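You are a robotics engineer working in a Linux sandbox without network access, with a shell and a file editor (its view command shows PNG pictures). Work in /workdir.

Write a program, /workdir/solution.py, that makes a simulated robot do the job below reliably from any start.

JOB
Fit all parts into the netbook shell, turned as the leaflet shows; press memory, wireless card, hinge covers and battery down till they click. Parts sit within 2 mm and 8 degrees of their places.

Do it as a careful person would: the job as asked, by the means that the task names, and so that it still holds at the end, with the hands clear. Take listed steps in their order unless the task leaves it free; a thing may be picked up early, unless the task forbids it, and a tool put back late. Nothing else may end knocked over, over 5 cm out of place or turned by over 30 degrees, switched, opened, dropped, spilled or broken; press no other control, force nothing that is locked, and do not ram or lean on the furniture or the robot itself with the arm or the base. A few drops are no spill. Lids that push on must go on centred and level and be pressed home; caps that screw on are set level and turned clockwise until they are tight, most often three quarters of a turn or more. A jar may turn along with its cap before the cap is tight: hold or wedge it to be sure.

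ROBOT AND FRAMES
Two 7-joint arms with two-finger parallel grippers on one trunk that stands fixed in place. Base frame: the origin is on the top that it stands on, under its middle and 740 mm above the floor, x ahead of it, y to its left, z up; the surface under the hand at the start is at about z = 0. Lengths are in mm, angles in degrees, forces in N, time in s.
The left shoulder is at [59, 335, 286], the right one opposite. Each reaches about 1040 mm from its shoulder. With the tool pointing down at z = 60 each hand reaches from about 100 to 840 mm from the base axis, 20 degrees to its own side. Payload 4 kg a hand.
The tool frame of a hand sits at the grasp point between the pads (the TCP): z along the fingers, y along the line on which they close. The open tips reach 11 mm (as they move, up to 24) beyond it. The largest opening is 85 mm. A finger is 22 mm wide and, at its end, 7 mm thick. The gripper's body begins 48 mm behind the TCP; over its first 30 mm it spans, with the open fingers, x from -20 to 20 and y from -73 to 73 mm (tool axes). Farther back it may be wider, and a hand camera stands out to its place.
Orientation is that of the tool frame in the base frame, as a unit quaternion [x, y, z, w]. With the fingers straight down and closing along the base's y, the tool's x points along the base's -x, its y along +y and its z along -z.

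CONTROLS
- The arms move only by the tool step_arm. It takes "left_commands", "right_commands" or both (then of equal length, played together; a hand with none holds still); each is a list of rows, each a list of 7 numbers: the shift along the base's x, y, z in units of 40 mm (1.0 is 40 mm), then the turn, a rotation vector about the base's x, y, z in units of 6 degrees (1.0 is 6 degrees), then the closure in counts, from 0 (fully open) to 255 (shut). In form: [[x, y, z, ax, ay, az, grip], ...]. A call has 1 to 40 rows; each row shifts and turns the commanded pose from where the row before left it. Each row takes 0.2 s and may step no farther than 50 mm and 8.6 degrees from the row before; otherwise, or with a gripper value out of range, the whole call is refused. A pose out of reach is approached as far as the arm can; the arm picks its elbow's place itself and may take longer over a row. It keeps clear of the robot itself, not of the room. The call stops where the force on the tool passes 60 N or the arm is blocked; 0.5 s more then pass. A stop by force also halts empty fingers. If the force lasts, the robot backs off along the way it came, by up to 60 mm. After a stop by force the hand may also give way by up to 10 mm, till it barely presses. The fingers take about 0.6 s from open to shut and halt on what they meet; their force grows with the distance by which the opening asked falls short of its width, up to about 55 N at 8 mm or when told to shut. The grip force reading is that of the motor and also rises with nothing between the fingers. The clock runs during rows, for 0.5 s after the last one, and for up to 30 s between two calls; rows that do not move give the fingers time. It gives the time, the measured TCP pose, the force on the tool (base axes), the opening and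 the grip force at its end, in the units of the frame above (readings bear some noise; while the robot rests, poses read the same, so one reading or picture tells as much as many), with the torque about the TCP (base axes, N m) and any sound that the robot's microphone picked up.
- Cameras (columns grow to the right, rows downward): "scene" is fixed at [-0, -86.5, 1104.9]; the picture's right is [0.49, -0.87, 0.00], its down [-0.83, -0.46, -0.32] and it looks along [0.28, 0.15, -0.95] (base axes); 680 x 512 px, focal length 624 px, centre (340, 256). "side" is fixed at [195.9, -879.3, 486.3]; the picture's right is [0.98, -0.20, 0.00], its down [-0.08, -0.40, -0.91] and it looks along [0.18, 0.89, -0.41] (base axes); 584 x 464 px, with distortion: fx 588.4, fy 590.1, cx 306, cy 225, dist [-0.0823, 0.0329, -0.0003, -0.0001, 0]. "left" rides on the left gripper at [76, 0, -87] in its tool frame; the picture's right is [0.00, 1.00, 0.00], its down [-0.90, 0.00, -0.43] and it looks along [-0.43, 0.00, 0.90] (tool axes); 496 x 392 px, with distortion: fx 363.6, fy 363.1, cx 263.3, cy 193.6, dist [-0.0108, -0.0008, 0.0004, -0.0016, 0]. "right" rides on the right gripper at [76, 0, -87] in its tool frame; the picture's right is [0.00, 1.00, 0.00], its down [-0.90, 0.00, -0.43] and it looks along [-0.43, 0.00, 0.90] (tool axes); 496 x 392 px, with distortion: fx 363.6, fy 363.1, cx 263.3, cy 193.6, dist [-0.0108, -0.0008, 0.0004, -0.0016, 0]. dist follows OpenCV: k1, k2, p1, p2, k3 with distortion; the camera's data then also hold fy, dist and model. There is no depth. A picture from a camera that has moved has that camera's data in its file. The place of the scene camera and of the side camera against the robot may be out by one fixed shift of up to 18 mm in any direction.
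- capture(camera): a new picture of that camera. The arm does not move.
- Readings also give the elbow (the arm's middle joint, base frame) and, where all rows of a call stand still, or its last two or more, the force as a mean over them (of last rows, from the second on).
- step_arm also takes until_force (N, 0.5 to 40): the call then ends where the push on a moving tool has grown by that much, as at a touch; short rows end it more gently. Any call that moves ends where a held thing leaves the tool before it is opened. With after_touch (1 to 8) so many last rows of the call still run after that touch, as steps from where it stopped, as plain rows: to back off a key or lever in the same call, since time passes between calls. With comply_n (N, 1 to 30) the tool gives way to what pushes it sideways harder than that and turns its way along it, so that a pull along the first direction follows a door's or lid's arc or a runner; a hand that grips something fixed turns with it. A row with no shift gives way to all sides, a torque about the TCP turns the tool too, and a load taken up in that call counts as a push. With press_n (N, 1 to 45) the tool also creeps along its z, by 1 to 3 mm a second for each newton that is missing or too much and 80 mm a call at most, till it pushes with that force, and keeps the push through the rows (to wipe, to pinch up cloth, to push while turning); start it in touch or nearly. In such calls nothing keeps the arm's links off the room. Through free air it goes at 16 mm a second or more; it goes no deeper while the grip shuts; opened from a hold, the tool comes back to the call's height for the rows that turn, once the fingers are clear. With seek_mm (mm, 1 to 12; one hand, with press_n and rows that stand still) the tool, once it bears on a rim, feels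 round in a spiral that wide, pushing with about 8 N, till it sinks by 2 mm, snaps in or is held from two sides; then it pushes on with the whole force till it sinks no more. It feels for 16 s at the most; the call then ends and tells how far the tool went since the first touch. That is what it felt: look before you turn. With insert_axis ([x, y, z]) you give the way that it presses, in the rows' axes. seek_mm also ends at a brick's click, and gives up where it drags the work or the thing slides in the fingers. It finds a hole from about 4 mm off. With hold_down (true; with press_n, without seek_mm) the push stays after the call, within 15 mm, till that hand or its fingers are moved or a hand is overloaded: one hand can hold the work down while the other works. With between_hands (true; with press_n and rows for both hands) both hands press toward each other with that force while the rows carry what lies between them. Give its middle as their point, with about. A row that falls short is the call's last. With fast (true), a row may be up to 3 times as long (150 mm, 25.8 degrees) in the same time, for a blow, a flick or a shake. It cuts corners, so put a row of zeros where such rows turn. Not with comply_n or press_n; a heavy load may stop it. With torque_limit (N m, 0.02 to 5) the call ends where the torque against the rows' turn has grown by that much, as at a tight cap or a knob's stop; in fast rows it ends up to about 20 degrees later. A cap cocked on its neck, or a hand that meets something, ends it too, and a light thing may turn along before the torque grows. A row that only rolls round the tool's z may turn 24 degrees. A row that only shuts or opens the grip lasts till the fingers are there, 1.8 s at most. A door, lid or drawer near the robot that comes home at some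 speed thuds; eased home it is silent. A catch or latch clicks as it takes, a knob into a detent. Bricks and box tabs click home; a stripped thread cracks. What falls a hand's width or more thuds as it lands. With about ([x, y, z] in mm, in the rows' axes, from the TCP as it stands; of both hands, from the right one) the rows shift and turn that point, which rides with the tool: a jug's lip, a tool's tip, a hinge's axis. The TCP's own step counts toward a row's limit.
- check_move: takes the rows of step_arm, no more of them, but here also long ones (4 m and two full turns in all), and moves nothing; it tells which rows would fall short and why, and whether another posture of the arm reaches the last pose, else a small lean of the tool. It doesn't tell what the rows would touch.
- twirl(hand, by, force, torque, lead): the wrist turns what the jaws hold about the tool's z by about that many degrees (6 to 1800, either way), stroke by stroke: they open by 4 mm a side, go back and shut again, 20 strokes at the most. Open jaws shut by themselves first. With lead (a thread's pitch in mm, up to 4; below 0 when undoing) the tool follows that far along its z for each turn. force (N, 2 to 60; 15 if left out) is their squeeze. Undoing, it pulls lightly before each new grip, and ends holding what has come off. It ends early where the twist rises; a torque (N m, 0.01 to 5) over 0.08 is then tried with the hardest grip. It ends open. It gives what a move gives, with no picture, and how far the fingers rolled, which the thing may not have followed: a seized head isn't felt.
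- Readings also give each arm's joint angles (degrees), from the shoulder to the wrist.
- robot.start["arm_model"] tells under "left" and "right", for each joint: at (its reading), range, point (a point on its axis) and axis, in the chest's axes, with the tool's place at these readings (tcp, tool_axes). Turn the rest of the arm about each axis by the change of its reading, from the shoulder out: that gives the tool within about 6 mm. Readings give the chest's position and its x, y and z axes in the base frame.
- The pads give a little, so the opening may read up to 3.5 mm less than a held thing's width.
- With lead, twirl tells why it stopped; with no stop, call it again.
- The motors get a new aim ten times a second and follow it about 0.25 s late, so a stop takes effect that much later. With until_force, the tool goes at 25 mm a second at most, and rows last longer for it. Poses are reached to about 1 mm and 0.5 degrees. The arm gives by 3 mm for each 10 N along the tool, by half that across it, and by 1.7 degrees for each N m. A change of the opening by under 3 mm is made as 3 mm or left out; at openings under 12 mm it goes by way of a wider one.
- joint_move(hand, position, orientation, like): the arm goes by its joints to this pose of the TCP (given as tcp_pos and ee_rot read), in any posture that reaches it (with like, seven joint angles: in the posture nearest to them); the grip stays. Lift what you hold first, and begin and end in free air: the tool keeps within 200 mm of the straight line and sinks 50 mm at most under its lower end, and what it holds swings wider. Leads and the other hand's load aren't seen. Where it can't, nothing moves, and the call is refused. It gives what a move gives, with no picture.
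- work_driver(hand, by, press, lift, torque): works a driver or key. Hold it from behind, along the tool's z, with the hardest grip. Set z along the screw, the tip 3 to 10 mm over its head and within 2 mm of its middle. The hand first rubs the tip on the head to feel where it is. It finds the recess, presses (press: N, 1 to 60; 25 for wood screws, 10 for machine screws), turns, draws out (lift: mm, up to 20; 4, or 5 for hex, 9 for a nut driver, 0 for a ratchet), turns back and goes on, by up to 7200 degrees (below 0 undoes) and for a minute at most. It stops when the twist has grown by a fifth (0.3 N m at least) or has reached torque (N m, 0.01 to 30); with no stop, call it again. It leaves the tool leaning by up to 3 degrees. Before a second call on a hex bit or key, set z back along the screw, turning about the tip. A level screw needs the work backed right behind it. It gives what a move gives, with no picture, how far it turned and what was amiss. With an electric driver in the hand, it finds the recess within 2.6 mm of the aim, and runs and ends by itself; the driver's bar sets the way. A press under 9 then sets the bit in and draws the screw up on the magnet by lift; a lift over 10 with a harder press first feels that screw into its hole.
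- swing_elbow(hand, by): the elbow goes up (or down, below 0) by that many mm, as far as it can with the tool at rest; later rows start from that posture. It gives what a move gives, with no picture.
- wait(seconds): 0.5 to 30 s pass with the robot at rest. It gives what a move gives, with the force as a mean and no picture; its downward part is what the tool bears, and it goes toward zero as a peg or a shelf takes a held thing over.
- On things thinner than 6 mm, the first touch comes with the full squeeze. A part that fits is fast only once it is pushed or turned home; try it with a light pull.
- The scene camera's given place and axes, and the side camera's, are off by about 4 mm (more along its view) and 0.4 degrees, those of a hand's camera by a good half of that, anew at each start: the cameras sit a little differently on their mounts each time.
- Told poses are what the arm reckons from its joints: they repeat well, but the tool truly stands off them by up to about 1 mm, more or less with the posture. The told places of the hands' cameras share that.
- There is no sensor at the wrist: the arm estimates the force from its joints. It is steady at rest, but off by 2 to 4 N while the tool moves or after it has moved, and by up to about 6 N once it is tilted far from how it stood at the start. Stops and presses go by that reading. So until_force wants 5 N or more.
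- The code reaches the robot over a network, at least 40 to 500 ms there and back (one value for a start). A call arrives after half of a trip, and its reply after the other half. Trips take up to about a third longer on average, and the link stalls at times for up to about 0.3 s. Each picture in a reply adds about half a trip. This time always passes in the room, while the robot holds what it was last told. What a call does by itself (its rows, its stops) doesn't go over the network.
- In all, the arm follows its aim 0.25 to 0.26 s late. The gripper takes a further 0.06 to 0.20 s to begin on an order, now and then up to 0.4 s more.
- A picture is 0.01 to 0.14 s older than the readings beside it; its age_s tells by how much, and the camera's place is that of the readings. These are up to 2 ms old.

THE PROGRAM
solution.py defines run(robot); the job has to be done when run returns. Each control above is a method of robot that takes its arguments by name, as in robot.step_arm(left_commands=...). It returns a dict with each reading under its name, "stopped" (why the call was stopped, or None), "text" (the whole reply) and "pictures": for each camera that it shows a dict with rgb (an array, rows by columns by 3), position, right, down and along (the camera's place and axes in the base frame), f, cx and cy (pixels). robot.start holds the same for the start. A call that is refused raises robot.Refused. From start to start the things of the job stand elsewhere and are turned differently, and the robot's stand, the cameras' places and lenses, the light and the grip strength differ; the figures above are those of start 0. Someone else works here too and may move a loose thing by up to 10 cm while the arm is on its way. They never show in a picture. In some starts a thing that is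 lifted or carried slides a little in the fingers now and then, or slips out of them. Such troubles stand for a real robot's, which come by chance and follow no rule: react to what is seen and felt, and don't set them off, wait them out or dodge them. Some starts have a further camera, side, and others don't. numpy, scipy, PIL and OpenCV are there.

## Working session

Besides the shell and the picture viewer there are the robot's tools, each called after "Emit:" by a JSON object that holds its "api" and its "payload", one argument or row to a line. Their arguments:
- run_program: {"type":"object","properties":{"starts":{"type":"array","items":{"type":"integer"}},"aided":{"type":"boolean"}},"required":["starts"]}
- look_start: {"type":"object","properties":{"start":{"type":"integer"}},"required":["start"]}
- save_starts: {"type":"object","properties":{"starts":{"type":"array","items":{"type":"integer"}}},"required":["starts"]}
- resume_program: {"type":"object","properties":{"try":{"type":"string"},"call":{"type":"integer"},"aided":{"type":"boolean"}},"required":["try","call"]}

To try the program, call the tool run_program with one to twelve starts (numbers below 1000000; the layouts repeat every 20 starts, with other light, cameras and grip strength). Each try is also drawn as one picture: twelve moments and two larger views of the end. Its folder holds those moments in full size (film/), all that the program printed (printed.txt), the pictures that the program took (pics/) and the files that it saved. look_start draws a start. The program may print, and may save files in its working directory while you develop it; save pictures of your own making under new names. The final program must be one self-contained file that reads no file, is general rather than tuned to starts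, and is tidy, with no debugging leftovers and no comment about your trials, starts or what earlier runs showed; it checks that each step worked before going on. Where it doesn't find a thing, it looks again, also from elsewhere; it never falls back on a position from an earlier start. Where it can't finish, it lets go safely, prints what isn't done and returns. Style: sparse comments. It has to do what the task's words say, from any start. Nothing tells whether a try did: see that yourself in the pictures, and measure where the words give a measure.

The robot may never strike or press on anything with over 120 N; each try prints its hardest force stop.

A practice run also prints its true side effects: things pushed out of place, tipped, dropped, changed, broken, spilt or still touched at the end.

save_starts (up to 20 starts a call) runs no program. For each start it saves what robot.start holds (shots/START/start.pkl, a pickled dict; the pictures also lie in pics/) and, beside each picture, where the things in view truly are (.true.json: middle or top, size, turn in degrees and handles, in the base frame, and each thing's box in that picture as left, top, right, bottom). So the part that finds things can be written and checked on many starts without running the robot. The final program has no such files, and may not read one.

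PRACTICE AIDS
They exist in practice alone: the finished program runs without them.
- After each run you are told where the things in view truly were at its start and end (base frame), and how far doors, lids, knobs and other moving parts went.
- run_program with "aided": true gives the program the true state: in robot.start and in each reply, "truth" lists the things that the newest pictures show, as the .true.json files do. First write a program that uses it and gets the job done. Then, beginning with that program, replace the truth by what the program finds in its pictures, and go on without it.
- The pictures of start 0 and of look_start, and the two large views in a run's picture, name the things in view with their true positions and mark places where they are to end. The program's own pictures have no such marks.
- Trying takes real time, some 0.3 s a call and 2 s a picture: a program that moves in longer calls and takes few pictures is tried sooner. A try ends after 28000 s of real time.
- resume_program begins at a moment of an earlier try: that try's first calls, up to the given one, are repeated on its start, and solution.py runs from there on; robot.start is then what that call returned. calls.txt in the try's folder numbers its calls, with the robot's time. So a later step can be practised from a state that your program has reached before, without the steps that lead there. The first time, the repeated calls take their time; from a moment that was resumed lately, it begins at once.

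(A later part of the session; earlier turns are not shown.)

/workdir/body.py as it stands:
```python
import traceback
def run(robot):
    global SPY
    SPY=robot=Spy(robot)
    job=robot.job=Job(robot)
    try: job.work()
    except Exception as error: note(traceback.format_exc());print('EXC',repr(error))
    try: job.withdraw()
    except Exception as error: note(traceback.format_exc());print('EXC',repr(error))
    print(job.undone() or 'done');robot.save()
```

```bash
cd /workdir && cat mk.sh && wc -l src/*.py spy.py body.py body_drop.py && cat src/d_view.py
```

```text
#!/bin/bash
cd /workdir; cat src/*.py spy.py ${1:-body.py} > solution.py; python3 -m py_compile solution.py
   239 src/a_base.py
    46 src/b_stuff.py
   224 src/c_models.py
   235 src/d_view.py
   143 src/f_bench.py
   423 src/g_arm.py
   220 src/h_plan.py
    96 src/i_find.py
   230 src/i_search.py
   222 src/j_scout.py
   405 src/k_job.py
    38 spy.py
    10 body.py
    37 body_drop.py
  2568 total

# ---------------------------------------------------------------- pictures, and fitting a model's edges to them

MOUNT = frame(turn([0, -25.51, 0]) @ rz(90), (75.75, 0, -86.9))


class View:
    """A hand camera's picture, with the pose of its tool; open marks the pixels that the robot doesn't hide."""

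    def __init__(self, picture, side, mount, width, gain, balls=(), shift=0.0):
        self.side = side
        self.rgb = np.ascontiguousarray(picture['rgb'][..., :3])
        self.f = np.array([picture['f'], picture.get('fy', picture['f'])], float)
        self.c = np.array([picture['cx'], picture['cy']], float)
        self.dist = [float(k) for k in picture.get('dist', [0] * 5)]
        axes = np.array([picture['right'], picture['down'], picture['along']], float).T
        self.told = frame(Rotation.from_matrix(axes).as_matrix(), picture['position']) @ inv(MOUNT)
        self.width = width
        self.size = np.array(self.rgb.shape[1::-1])
        self.adjust(mount, gain, shift)
        hidden = self.silhouette(fingers(round(width)), self.tool, 8).astype(np.uint8)
        for ball in balls:
            q = apply(inv(self.camera), ball[:3])
            if q[2] > ball[3] and q[2] > 0.55 * norm(q):
                rim = q + np.c_[circle(0, 0, 2.1 * ball[3]), np.zeros(16)] @ turn_onto(UP, unit(q)).T
                cv2.fillConvexPoly(hidden, cv2.convexHull(self.pixels(rim).round().astype(np.int32)), 1)
        self.open = np.pad(hidden[1:-1, 1:-1] == 0, 1)

    def adjust(self, mount, gain, shift):
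        self.tool = shifted(self.told, shift)
        self.camera = self.tool @ mount
        self.image = cv2.GaussianBlur((self.rgb * gain).astype(np.float32), (0, 0), 0.6)
        glaring = (self.rgb.max(-1) > 248) & (self.rgb.min(-1) > 215)
        self.code = tone_code(np.where(glaring[..., None], COLOURS[STUFFS.index('label')], self.image))

    def columns_and_rows(self, x, y, z):
        z = np.maximum(z, 0.5 * (np.abs(x) + np.abs(y)) + 1e-3)
        x, y = x / z, y / z
        k1, k2, p1, p2, k3 = self.dist
        r = np.minimum(x * x + y * y, 1.5)
        k = 1 + r * (k1 + r * (k2 + r * k3)) + 2 * (p1 * y + p2 * x)
        return (x * k + p2 * r) * float(self.f[0]) + float(self.c[0]), (y * k + p1 * r) * float(self.f[1]) + float(self.c[1])

    def pixels(self, q):
        """Where points that are given in the camera's frame appear."""
        return np.stack(self.columns_and_rows(*np.moveaxis(q, -1, 0)), -1)

    def project(self, points):
        return self.pixels(apply(inv(self.camera), points))

    def inside(self, uv, margin=3):
        return ((uv >= margin) & (uv <= self.size - 1 - margin)).all(-1)

    def index(self, x, y, z):
        """The numbers of the pixels in which points of the camera's frame appear; those outside fall on the border."""
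        (u, v), (columns, rows) = self.columns_and_rows(x, y, z), self.size.tolist()
        return (v + 0.5).clip(0, rows - 1).astype(np.int32) * columns + (u + 0.5).clip(0, columns - 1).astype(np.int32)

    def find(self, points):
        return self.index(*np.moveaxis(apply(inv(self.camera), points), -1, 0))

    def pick(self, layer, points):
        """The values of a layer of this picture where points appear, and whether they do appear."""
        at = self.find(points)
        return layer.reshape(-1, *layer.shape[2:])[at], self.open.take(at)

    def shows(self, point, radius):
        ring = point + np.c_[circle(0, 0, 2 * radius, 8), np.zeros(8)]
        return self.open.take(self.find(np.vstack([ring, point]))).mean()

    def account(self, things):
        """Notes for each pixel how well the table and these things account for its colour."""
        wood, mat = (LIKENESS[STUFFS.index(stuff)][self.code] for stuff in ('wood', 'mat'))
        paint, areas = np.full(self.code.shape, 255, np.uint8), []
        for thing in sorted(things, key=lambda thing: thing.pose[2, 3]):
            model = thing.kind.model
            if thing.seat or thing.kind is SHELL:
                outlines = self.outlines(model, thing.pose)
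                for k in np.argsort([solid.points[:, 2].max() for solid in model.solids]):
                    cv2.fillConvexPoly(paint, outlines[k], int(model.stuffs[k]), shift=3)
            elif thing.kind is MAT:
                wood[cv2.erode(self.silhouette(model, thing.pose).astype(np.uint8), disc(6)) > 0] = 0
            else:
                areas.append((np.unique(model.stuffs), self.silhouette(model, thing.pose, 2)))
        self.known = np.maximum(wood, mat)
        areas += [([stuff], cv2.dilate((paint == stuff).astype(np.uint8), disc(3)) > 0) for stuff in np.unique(paint[paint < 255])]
        for stuffs, mask in areas:
            self.known[mask] = np.maximum(self.known[mask], LIKENESS[np.ix_(stuffs, self.code[mask])].max(0))
        self.known = cv2.erode(cv2.medianBlur(self.known, 3), disc(1))

    def news(self, stuffs, at):
        """How much better these stuffs would account for these pixels."""
        return LIKENESS.take(stuffs * LIKENESS.shape[1] + self.code.take(at)) - self.known.take(at)

    def outlines(self, model, T):
        """The outline of each solid, in eighths of a pixel."""
        corners = (self.project(apply(T, np.vstack(model.wires))) * 8).round().astype(np.int32)
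        return [cv2.convexHull(part) for part in np.split(corners, np.cumsum([len(wire) for wire in model.wires])[:-1])]

    def silhouette(self, model, T, grow=0):
        mask = np.zeros(self.rgb.shape[:2], np.uint8)
        for outline in self.outlines(model, T):
            cv2.fillConvexPoly(mask, outline, 1, shift=3)
        return cv2.dilate(mask, disc(grow)) > 0


def disc(radius):
    return cv2.getStructuringElement(cv2.MORPH_ELLIPSE, (2 * radius + 1,) * 2)


def sample(image, uv):
    uv = uv.astype(np.float32)
    return cv2.remap(image, uv[..., 0], uv[..., 1], cv2.INTER_LINEAR, borderMode=cv2.BORDER_REPLICATE)


class Outline:
    """The edges of a model that a view should show, and how strongly the picture has an edge across each."""

    STEP = 0.5

    def __init__(self, view, model, T, reach, screens=(), most=700):
        self.view, self.model = view, model
        to_camera = inv(view.camera) @ T
        eye = inv(to_camera)[:3, 3]
        rays = model.edge_points - eye
        q = apply(to_camera, model.edge_points)
        front = (np.einsum('nsk,nk->ns', model.sides, rays) < 0).any(1)
        i = np.flatnonzero(front & view.inside(view.pixels(q)) & (q[:, 2] > 30))
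        i = i[np.linalg.norm(np.cross(unit(rays[i]), model.edge_ways[i]), axis=1) > 0.3]
        far = np.linalg.norm(rays[i], axis=1)
        across = unit(np.cross(rays[i], model.edge_ways[i])) * (far / view.f[0])[:, None]
        d, stuff, normal = model.cast(eye, unit(np.vstack([rays[i] - 0.3 * across, rays[i] + 0.3 * across])))
        d, stuff, normal = d.reshape(2, -1), stuff.reshape(2, -1), normal.reshape(2, -1, 3)
        crease = (stuff[0] == stuff[1]) & (stuff[0] >= 0) & ((normal[0] * normal[1]).sum(1) < 0.8)
        keep = (np.abs(d - far).min(0) < 1.2) & (d.min(0) > far - 1.5) & ((stuff[0] != stuff[1]) | crease)
        for other, place, berth in screens:
            A = inv(place) @ T
            for side in (-2.0, 2.0):
                k = np.flatnonzero(keep)
                aside = unit(rays[i[k]] + side * across[k]) @ A[:3, :3].T
                keep[k] = other.cast(apply(A, eye), aside)[0] > far[k] + berth
        k = np.flatnonzero(keep)
        if len(k) > most:
            k = k[np.linspace(0, len(k) - 1, most).astype(int)]
        self.index, self.stuff, self.crease = i[k], stuff[:, k], crease[k]
        self.points = model.edge_points[self.index]
        self.uv = view.pixels(q[self.index])
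        ahead = view.pixels(apply(to_camera, self.points + 0.5 * model.edge_ways[self.index]))
        along = unit(ahead - self.uv)
        self.normal = np.c_[-along[:, 1], along[:, 0]]
        beside = view.pixels(apply(to_camera, self.points + across[k])) - self.uv
        self.normal *= np.sign((beside * self.normal).sum(1))[:, None]
        self.offsets = np.arange(-reach - 1, reach + 1.01, self.STEP)
        if len(k):
            self.measure(along)

    def measure(self, along):
        s = np.r_[self.offsets[0] - self.STEP, self.offsets, self.offsets[-1] + self.STEP]
        line = self.uv[:, None] + s[None, :, None] * self.normal[:, None]
        colour = sum(sample(self.view.image, line + t * along[:, None]) for t in (-1.2, 0, 1.2)) / 3
        slope = (colour[:, 2:] - colour[:, :-2]) / (2 * self.STEP)
        self.slope = np.linalg.norm(slope, axis=2) / math.sqrt(3)
        known = ~np.isin(self.stuff, [-1, *map(STUFFS.index, ('metal', 'mirror', 'hole'))]).any(0) & ~self.crease
        expected = unit(COLOURS[self.stuff[1]] - COLOURS[self.stuff[0]])
        signed = np.maximum(np.einsum('nsk,nk->ns', slope, expected), 0) / math.sqrt(3)
        self.slope[known] = signed[known]
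        g = self.slope
        peak = (g[:, 1:-1] > g[:, :-2]) & (g[:, 1:-1] >= g[:, 2:]) & (g[:, 1:-1] > 1.2)
        bend = np.minimum(g[:, :-2] - 2 * g[:, 1:-1] + g[:, 2:], -1e-6)
        self.spots = self.offsets[1:-1] + np.clip((g[:, :-2] - g[:, 2:]) / (2 * bend), -0.5, 0.5) * self.STEP
        self.strength = peak * g[:, 1:-1] ** 2 / (g[:, 1:-1] ** 2 + 7.0 ** 2)

    def match(self, T, spread):
        """Per edge point: how far off the best picture edge lies (px), its weight, and its change with a twist."""
        to_camera = inv(self.view.camera) @ T
        q = apply(to_camera, self.points)
        now = ((self.view.pixels(q) - self.uv) * self.normal).sum(1)
        off = self.spots - now[:, None]
        merit = self.strength / (1 + (off / spread) ** 2) ** 2
        best = merit.argmax(1)
        rows = np.arange(len(best))
        n = self.normal * self.view.f / q[:, 2:]
        g = np.c_[n, -(n * q[:, :2]).sum(1) / q[:, 2]] @ to_camera[:3, :3]
        weight = merit[rows, best] * np.where(self.crease, 0.5, 1.0)
        return off[rows, best], weight, np.c_[g, np.radians(np.cross(self.points, g))]


class Fit:
    def __init__(self, pose, info, score, count):
        self.pose, self.info, self.score, self.count = pose, info, score, count


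def fit_edges(model, T, views, spreads=(4, 2, 1), slack=(5, 5, 5, 10, 10, 10), screens=None, prior=None):
    """Refines pose T. slack is how far (mm, degrees; the model's axes) the pose is expected to lie from prior."""
    prior = T if prior is None else prior
    stiffness = np.diag(1 / np.square(slack)) if np.ndim(slack) == 1 else slack
    info, score, count = np.zeros((6, 6)), 0.0, 0
    for spread in spreads:
        outlines = [Outline(v, model, T, round(2 * spread + 1), screens(v) if screens else ()) for v in views]
        outlines = [o for o in outlines if len(o.points)]
        if not outlines:
            return Fit(T, np.zeros((6, 6)), 0.0, 0)
        for width in spread * np.array([1.5, 1.2, 1.0, 0.8, 0.7]):
            info, pull = np.zeros((6, 6)), np.zeros(6)
            for outline in outlines:
                off, weight, J = outline.match(T, width)
                weight = weight * min(1.0, 120 / len(weight)) / max(width, 1.0) ** 2
                info += J.T @ (J * weight[:, None])
                pull += J.T @ (off * weight)
            T = nudged(T, np.linalg.solve(info + stiffness, pull + stiffness @ twist_between(T, prior)))
        weights = np.concatenate([o.match(T, 1.2)[1] for o in outlines])
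        worth = np.concatenate([np.where(o.crease, 0.5, 1.0) for o in outlines])
        score, count = weights.sum() / worth.sum(), len(weights)
    return Fit(T, info, score, count)


def likeliest(model, T, views, screens):
    """The flat pose within a few mm of T in which most edges meet picture edges; a fit alone may take a neighbouring one."""
    steps = np.arange(-6, 6.1, 0.5)
    twists = np.array([[x, y, 0, 0, 0, yaw] for x in steps for y in steps for yaw in np.arange(-2, 2.1, 0.25)])
    total = np.zeros(len(twists))
    for view in views:
        outline = Outline(view, model, T, 20, screens(view))
        if len(outline.points):
            merit = ndimage.gaussian_filter1d(outline.strength, 2, axis=1) * np.where(outline.crease, 0.5, 1.0)[:, None]
            at = (outline.match(T, 1)[2] @ twists.T - outline.offsets[1]) / Outline.STEP + 0.5
            total += np.take_along_axis(merit, at.clip(0, merit.shape[1] - 1).astype(int), 1).sum(0)
    return nudged(T, twists[np.argmax((total + 1e-6) / (1 + np.square(twists * [1, 1, 0, 0, 0, 2]).sum(1) / 250))])


def stiffness_in(T, point, slack):
    """For a thing at T in some frame: the stiffness that lets point (in that frame) stray by slack along its axes."""
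    R, c = T[:3, :3], apply(inv(T), point)
    A = np.block([[R, R @ np.radians(np.cross(np.eye(3), c)).T], [np.zeros((3, 3)), R]])
    return A.T @ np.diag(1 / np.square(slack)) @ A
```

```bash
cd /workdir && cat src/k_job.py && cat c11.py
```

```text
# ---------------------------------------------------------------- the job

class Job(Scout):
    def put(self, thing, pose):
        """Notes a new pose, for thing and for all that is seated on it."""
        change = pose @ inv(thing.pose)
        thing.pose = pose
        for other in self.bench.things:
            if other.seat and other.seat.on.thing is thing:
                self.put(other, change @ other.pose)

    def track(self, seat, views):
        """Refits the shell, and what bears seat; tells whether the shell is about where it was."""
        shell = self.shell.thing
        level = flat(*shell.pose[:2, 3], self.bench.table + MAT_THICKNESS, yaw_of(shell.pose))
        built = [shell] + [other.thing for other in self.seats if other.thing]
        model, screens = Assembly(built), self.bench.screens(SHELL, level, built)
        fit = fit_edges(model, likeliest(model, level, views, screens), views, (2, 1), (1, 1, 0.6, 0.15, 0.15, 0.5), screens)
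        note('shell', fit, shell.pose)
        if fit.score < (0.28 if SHELL.apart(fit.pose, level) < 2 else 0.36):
            return False
        self.put(shell, fit.pose)
        if seat.on and seat.on.on:
            base = seat.on.thing
            slack = 0.5, 0.5, 0.15, 0.1, 0.1, 25 / base.kind.model.radius
            fit = self.refit(base, views, (2, 1), slack, prior=seat.on.nearest(base.pose))
            note('base', fit, seat.on.nearest(base.pose))
            self.put(base, fit.pose)
        return True

    def find_shell_again(self, hand):
        """Looks for the shell from on high; tells whether it was found."""
        shell = self.shell.thing
        last = shell.pose
        for pose in (last, last @ flat(0, -100)):
            tag('shell again')
            view = hand.glance(pose[:3, 3], 420, side=UP)
            if view and not self.track(self.shell, [view]):
                guess = guess_shell(self.bench, [view])
                guess = guess @ flat(0, 0, 0, 180 * (guess[:2, 0] @ pose[:2, 0] < 0))
                self.put(shell, self.refit(shell, [view], (8, 5, 3), (8, 8, 0.6, 0.1, 0.1, 4), guess).pose)
            if view and self.track(self.shell, [view]):
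                return True
            self.put(shell, last)
        return False

    def regain_shell(self):
        if not any(self.find_shell_again(self.use(hand)) for hand in sorted(self.hands, key=lambda hand: hand.parked)):
            raise Stuck('the shell is no longer to be seen')

    def reach_for(self, thing, plan, views):
        """Brings the open fingers over thing, having looked at it with their own camera; tells whether the arm could."""
        hand = self.use(plan.hand)
        tag('own view')
        for _ in range(2 - sum(view.side == hand.side for view in views)):
            views += filter(None, [hand.glance(thing.middle, thing.range, [view for view in views if view.side == hand.side])])
        hand.open_to(plan.width + 2 * plan.spare)
        tool = thing.pose @ plan.grasp
        stops = [backed(tool, 15), tool, raised(tool, 30)]
        return hand.travel(hand.lifted(backed(tool, 30), thing.middle[2] + 22)) and hand.foresees(stops) and hand.can(stops)

    def take(self, thing, plan, views):
        """Grips thing and lifts it; tells whether it is held."""
        hand = plan.hand
        tag('pregrasp')
        view, before = hand.look(), thing.middle
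        own = [other for other in views if other.side == hand.side] + [view]
        if min(self.touch_up(thing, pictures) for pictures in (own, [view])) < 0.3 or norm(thing.middle - before) > 4:
            return False
        tool = thing.pose @ plan.grasp
        near = backed(tool, max(0.0, tip_reach(plan.width) - apply(inv(tool), thing.kind.model.corners)[:, 2].min()) + 3)
        near = max(near, backed(tool, 14), key=lambda T: T[:3, 3] @ tool[:3, 2])
        hand.approach(near, tool[:3, 2])
        for share in (1.0, 0.6):
            if norm((inv(near) @ hand.pose)[:2, 3]) > 0.6:
                hand.home_in(near, share)
        short = hand.feel(tool, tool[:3, 2], 8)
        note('at grasp', twist_between(tool, hand.pose))
        if short < 2:
            hand.jaws(plan.width - (3.3 if thing.kind is BUFFER else 8))
        if hand.squeeze < 3 or not -5 < hand.width - plan.width < 1.5:
            hand.jaws(plan.width + 2 * plan.spare)
            hand.move(backed(hand.goal, 30), step=15)
            return False
        hold, pinch = inv(hand.pose) @ thing.pose, apply(plan.grasp, UP * tip_reach(plan.width))
        squared = turn_onto(hold[:3, :3] @ plan.grasp[:3, 1], [0, 1, 0]) @ hold[:3, :3]
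        hand.hold = hand.grasped = frame(squared, apply(hold, pinch) * [1, 0, 1] - squared @ pinch)
        hand.held, hand.part_width, hand.grip_width = thing, plan.width, hand.width
        if self.bench.gap_under(thing.kind, thing.pose) > 3 or tilt_of(thing.pose) > 3:
            self.bench.uneven[self.bench.cells(thing.cloud())] = True
        hand.move(raised(hand.goal, 6), hand.lifted(raised(hand.goal, 20)), step=12)
        return True

    def in_hand(self, hand):
        """Refits the held thing's pose in the fingers, allowing for a slide if it fits badly; returns the picture."""
        thing, view = hand.held, hand.look()
        tips = frame(None, UP * tip_reach(hand.part_width))
        usual = view.tool @ hand.grasped

        def fitted(start, slack):
            return self.refit(thing, [view], (4, 2, 1), stiffness_in(hand.grasped, tips[:3, 3], slack), view.tool @ start, usual)

        fit = fitted(hand.hold, (0.8, 0.3, 0.4, 0.4, thing.kind.model.radius / 30, 0.7))
        slid = max((fitted(nudged(tips, [0, 0, z, 0, pitch, 0]) @ inv(tips) @ hand.grasped, (1, 0.3, 5, 0.4, 8, 0.7))
                    for z, pitch in ((0, 0), (3.5, 0), (7, 0), (-3.5, 0), (2, 15), (2, -15))), key=lambda other: other.score)
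        note('in hand', fit, usual)
        note('   free', slid, usual)
        astray = norm((fit.pose - usual)[:3] @ np.r_[thing.kind.model.middle, 1]) > 1.2
        needed = -0.02 if astray else min(0.4 * fit.score + 0.05, 1.8 / math.sqrt(fit.count + 1))
        if slid.count > 0.7 * fit.count and slid.score > fit.score + needed:
            note('   slid', slid, usual)
            fit, hand.grasped = slid, inv(view.tool) @ slid.pose
        thing.pose, hand.hold = fit.pose, inv(view.tool) @ fit.pose
        return view

    def let_go(self, hand):
        thing, hand.held = hand.held, None
        thing.pose = hand.pose @ hand.hold
        hand.move(frame(hand.goal[:3, :3], [*hand.goal[:2, 3], max(hand.goal[2, 3], hand.pose[2, 3] - 0.5)]), rest=0)
        hand.jaws(hand.part_width + 2 * RELEASE)
        away = backed(hand.goal, 14)
        hand.move(away, hand.lifted(away), step=12)

    def set_down(self, hand, target):
        """Tells whether it could set the held thing down like this."""
        if not hand.travel(hand.lifted(target @ inv(hand.hold))):
            return False
        tag('set down')
        self.in_hand(hand)
        end = target @ inv(hand.hold)
        hand.approach(raised(end, 6), -UP)
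        hand.feel(raised(end, -1.5), -UP, 7)
        self.let_go(hand)
        return True

    def put_aside(self, hand, origin=None):
        """Sets the held thing down where it came from, or else in a free spot, or else right where it is."""
        bench, thing = self.bench, hand.held
        hand.move(hand.lifted(hand.goal), step=12)
        if origin is not None and norm((origin - self.shell.thing.pose)[:2, 3]) > 150 and self.set_down(hand, origin):
            return
        spots = free_spots(bench, bench.heights(thing), self.hands, hand, thing, self.shell.thing.middle)
        for (_, spot), yaw in itertools.product(spots, (0, 60, -60)):
            if self.set_down(hand, lying(thing.kind, rz(yaw) @ (hand.goal @ hand.hold)[:3, :3], spot)):
                return
        hand.feel(raised(hand.pose, -CRUISE - 3), -UP, 7)
        self.let_go(hand)

    def align(self, hand, plan, wary):
        """Brings the held part just above its seat, by sight; returns the tool's pose with the part in the seat,
        or None if it is wary and has lost sight of the shell."""
        seat, corners = plan.seat, hand.held.kind.model.corners
        hover = seat.rim + 2
        end = seat.nearest(plan.target) @ inv(hand.hold)
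        hand.approach(raised(end, hover), -UP)
        for k in range(7):
            tag('hover')
            if not self.track(seat, [self.in_hand(hand)]) and wary:
                return None
            place = seat.nearest(plan.target)
            end, off = place @ inv(hand.hold), apply(hand.pose @ hand.hold - raised(place, hover), corners)
            note('off', off.mean(0), np.abs(off).max(0))
            if np.linalg.norm(off[:, :2], axis=1).max() < 0.35 + 0.06 * k:
                break
            hand.home_in(raised(end, hover + np.clip(off[:, 2].mean(), 0, 1.5)), 0.6 if k and norm(off.mean(0)) < 1.2 else 1.0)
        return end

    def insert(self, hand, plan):
        """Lowers the held part into its seat and lets go; tells whether it went in."""
        seat, descents = plan.seat, 0
        allowed = max(plan.drop + 1.6, seat.rim - 6)
        for attempt in range(5):
            if descents == 3 or not hand.travel(hand.lifted(seat.nearest(plan.target) @ inv(hand.hold))):
                break
            tag('carry')
            snaps, wary = hand.snaps, attempt - descents < 2
            end = self.align(hand, plan, wary) if self.track(seat, [self.in_hand(hand)]) or not wary else None
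            if end is None:
                hand.move(hand.lifted(hand.goal), step=12)
                if self.find_shell_again(hand):
                    continue
                break
            short = hand.feel(raised(end, plan.drop - 1), -UP, 9) + plan.drop - 1
            note('down', short, (hand.pose - end)[:3, 3], hand.force)
            if short > allowed and descents and hand.snaps == snaps:
                hand.seek(9)
                short = hand.pose[2, 3] - end[2, 3]
                note('sought', short, (hand.pose - end)[:3, 3], hand.force)
            seat.clicked = seat.kind in CLICKING and hand.snaps > snaps
            if short < allowed or seat.clicked:
                self.let_go(hand)
                return True
            descents += 1
            hand.move(raised(hand.goal, seat.rim + 6 - short), step=6)
        return False

    def sits(self, seat, views):
        """Whether these pictures show the seat's part in it."""
        thing = seat.thing
        place = seat.nearest(thing.pose)
        fit = self.refit(thing, views, (4, 2, 1), (2, 2, 2, 3, 3, 3), place)
        good = fit.score > 0.33 and seat.takes(fit.pose)
        note(('sits ' if good else 'SITS NOT ') + thing.kind.name, fit, place)
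        self.put(thing, place if good else fit.pose)
        return good

    def check(self, seat):
        """Looks closely at a seated part, and counts it as loose again if it isn't in its place."""
        tag('check ' + seat.kind.name)
        views = []
        for _ in range(2):
            views += self.views_of(seat.thing.middle, seat.thing.range, 2)
            if not self.track(seat, views):
                self.regain_shell()
                views = []
            elif self.sits(seat, views):
                return
        self.vacate(seat)

    def vacate(self, seat):
        for other in self.seats:
            if other.on is seat and other.thing:
                self.vacate(other)
        seat.thing.seat, seat.thing, seat.clicked = None, None, False

    def plan_for(self, thing, seat, penalties):
        """A plan that takes thing to seat, or else to a free spot; if there is none, low unknown things by it are doubted."""
        bench = self.bench
        near = np.linalg.norm(bench.grid - thing.middle[:2], axis=-1) < thing.kind.model.radius + 40
        for doubted in (False, near & (bench.hull < bench.table + 30)):
            bench.hull = np.where(doubted, bench.table, bench.hull)
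            planner = Planner(bench, self.hands, thing, penalties)
            plan = (thing.kind is seat.kind and planner.straight(seat)) or planner.detour(seat)
            if plan:
                return plan
        return None

    def handle(self, thing, seat, views, penalties):
        """Takes thing to seat, or a step nearer to it; tells whether there was a way to try."""
        for _ in range(8):
            plan = self.plan_for(thing, seat, penalties)
            note('PLAN', thing.kind.name, plan and (plan.hand.side, plan.family, round(plan.cost, 1), plan.width, plan.spare, round(plan.drop, 1), 'seat' if plan.seat else plan.target[:3, 3], plan.grasp[:3, 3], round(lean_of(thing.pose @ plan.grasp)), round(lean_of(plan.target @ plan.grasp))))
            if not plan:
                return False
            if self.reach_for(thing, plan, views):
                self.carry(thing, plan, views, penalties)
                return True
            note('BARRED')
            penalties[plan.hand, plan.family] += 10
            penalties[plan.hand] += 1
        return False

    def carry(self, thing, plan, views, penalties):
        hand, seat, origin = plan.hand, plan.seat, thing.pose
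        try:
            if not self.take(thing, plan, views):
                note('NOT TAKEN')
            elif not (self.insert(hand, plan) if seat else self.set_down(hand, plan.target)):
                note('PUT ASIDE')
                penalties[hand, plan.family] += 3
                thing.refused = bool(seat)
                self.put_aside(hand, origin)
                if seat:
                    self.review()
            elif seat:
                seat.thing, thing.seat = thing, seat
                if not seat.clicked:
                    self.check(seat)
        except Slipped:
            note('SLIPPED')
            self.let_go(hand)
            spot = thing.middle
            spot[2] = min(self.bench.heights(thing)[self.bench.cells(spot)], spot[2])
            thing.pose = lying(thing.kind, thing.pose[:3, :3], spot)
        penalties[hand, plan.family] += 1

    def make_room(self, thing, seat):
        """Moves one of the parts that lie close to thing out of the way."""
        def gap(other):
            return KDTree(other.cloud()[:, :2]).query(thing.cloud()[:, :2])[0].min()

        for other in sorted(self.bench.loose(), key=gap):
            if other is not thing and gap(other) < 45:
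                views = self.inspect(other)
                if views and self.handle(other, seat, views, collections.Counter()):
                    return

    def fill(self, seat, anew=False):
        """Gets a part into seat; with anew, one that seems to lie in it already is taken out first."""
        goal, penalties, searches, impasses = seat.poses()[0][:3, 3], collections.Counter(), 0, 0
        note('==== FILL', seat.kind.name)
        for _ in range(10):
            parts = [thing for thing in self.bench.loose() if thing.kind is seat.kind]
            if seat.thing or not seat.on.thing or impasses == 5 or (not parts and searches == 2):
                return
            if not parts:
                searches += 1
                self.search(seat.kind)
                continue
            thing = min(parts, key=lambda part: norm(part.middle - goal))
            views = self.inspect(thing, goal)
            if not views or thing.kind is not seat.kind:
                continue
            if norm(thing.pose[:3, 3] - goal) < 25 and self.track(seat, views) and seat.takes(thing.pose) and not anew:
                seat.thing, thing.seat = thing, seat
                self.put(thing, seat.nearest(thing.pose))
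            elif not self.handle(thing, seat, views, penalties):
                impasses += 1
                penalties.clear()
                if impasses % 2:
                    self.look_round(thing.middle)
                else:
                    self.make_room(thing, seat)
            anew = False

    def press(self, seat, along):
        """Presses a seated part down with shut fingers until it clicks; along is where, as a share of its length."""
        thing, model = seat.thing, seat.kind.model
        note('==== PRESS', seat.kind.name)

        def tool(yaw):
            # The wireless card lies at the edge of the board's supports, so it is pressed a little toward them.
            spot = apply(thing.pose, [along * model.size[0], 0, model.high[2]] - np.array([2, 2, 0]) * (seat.kind is WIRELESS))
            return frame(tool_turn(yaw_of(thing.pose) + yaw), spot + UP * tip_reach(0))

        def effort(option):
            hand, T = option[0], tool(option[1])
            return hand.strain(T) + 2 * hand.parked + abs(hand.posture(T).winding - hand.posture(hand.goal).winding) / 120

        for hand, yaw in sorted(itertools.product(self.hands, (0, 90, 180, 270)), key=effort):
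            self.use(hand).open_to(0)
            tag('press')
            if hand.travel(hand.lifted(tool(yaw))) and self.track(seat, [hand.look()]):
                break
        else:
            return
        snaps = hand.snaps
        hand.approach(raised(tool(yaw), 1), -UP)
        rest = hand.force[2]
        for _ in range(12):
            free = hand.move(raised(hand.goal, -2), rest=2)
            note('press', (hand.pose - tool(yaw))[:3, 3], hand.force)
            seat.clicked = hand.snaps > snaps
            if seat.clicked or not free or abs(hand.force[2] - rest) > 46 or hand.pose[2, 3] < tool(yaw)[2, 3] - 5:
                break
        above = shifted(hand.goal, UP * (hand.pose[2, 3] + 6 - hand.goal[2, 3]))
        hand.move(above, hand.lifted(above), step=12)

    def click(self, seat):
        """Presses a seated part home. One that won't click is seated anew, unless it may have clicked by itself before."""
        for last in (False, True):
            for along in (0, -0.2, 0.2):
                if seat.thing and not seat.clicked:
                    self.press(seat, along)
            if seat.thing and not seat.clicked:
                self.check(seat)
            if seat.thing and sum(hand.snaps for hand in self.hands) > sum(other.clicked for other in self.seats):
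                seat.clicked = True
            if seat.clicked or last:
                return
            if seat.thing:
                self.vacate(seat)
            self.fill(seat, anew=True)

    def review(self):
        """Looks at the whole shell once more, and more closely at each part that seems amiss."""
        tag('review')
        views = self.views_of(self.shell.thing.middle, 270, 4)
        if not self.track(self.shell, views):
            self.regain_shell()
            views = self.views_of(self.shell.thing.middle, 270, 4)
        for seat in self.seats:
            bearing = any(other.on is seat and other.thing for other in self.seats)
            if seat.thing and not (bearing or seat.clicked or self.sits(seat, views)):
                self.check(seat)

    def undone(self):
        return ([f'{seat.kind.name} not fitted' for seat in self.seats if not seat.thing]
                + [f'{seat.kind.name} not clicked' for seat in self.seats
                   if seat.thing and seat.kind in CLICKING and not seat.clicked])

    def work(self):
        self.survey()
        for _ in range(3):
            self.bench.mistaken = []
            for seat in self.seats:
                if not seat.thing and seat.on.thing:
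                    self.fill(seat)
            for kind, seat in itertools.product(CLICKING, self.seats):
                if seat.kind is kind and seat.thing and not seat.clicked:
                    self.click(seat)
            self.review()
            if not self.undone():
                return

    def withdraw(self):
        for hand in sorted(self.hands, key=lambda hand: not hand.held):
            try:
                if hand.held:
                    self.put_aside(hand)
            except Slipped:
                self.let_go(hand)
            hand.park()
from rv import *
def things_at(S,k,drop=()):
    out=[]
    for n,T,s in S[k]['things']:
        t=Thing(KINDS[n],T);t.seat=s or None
        if not (n in drop and not s and norm((T-S[k]['things'][0][1])[:2,3])<170): out.append(t)
    return out
def edgy(v,things):
    shell=things[0]
    floor=np.zeros(v.code.shape,np.uint8);cv2.fillConvexPoly(floor,v.outlines(shell.kind.model,shell.pose)[0],1,shift=3)
    for t in things:
        if t.kind is not MAT:
            for o in v.outlines(t.kind.model,t.pose)[t is shell:]: cv2.fillConvexPoly(floor,o,0,shift=3)
    per=v.f[0]/norm(shell.middle-v.camera[:3,3])
    floor=cv2.erode(floor&v.open,disc(round(2+1.2*per)))
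    L=np.log(cv2.GaussianBlur(v.image.mean(-1),(0,0),0.8)+10)
    g=np.hypot(*np.gradient(L))
    d=np.abs(L-cv2.GaussianBlur(L,(0,0),2.0))
    return floor,g,d
if __name__=='__main__':
  rows=[]
  for st,ks,P in((60,(217,218,220),(412,-85,18)),(68,(200,201,202),(405,50,18)),(66,(59,61,62),(401,-193,22))):
    V,S=rviews(18,st,lambda c:False);V,S=rviews(18,st,lambda c:c['n'] in [S[k]['n'] for k in ks]);ims=[]
    for v in V:
        floor,g,d=edgy(v,things_at(S,v.k,('hinge','flash drive')))
        im=np.dstack([np.clip(g/.08,0,1)*floor]*3);im[...,0]=np.maximum(im[...,0],.4*(1-floor));ims.append((im*255).astype(np.uint8)[::-1,::-1])
    rows.append(np.hstack(ims))
  cv2.imwrite('v/a.png',np.vstack(rows))
```

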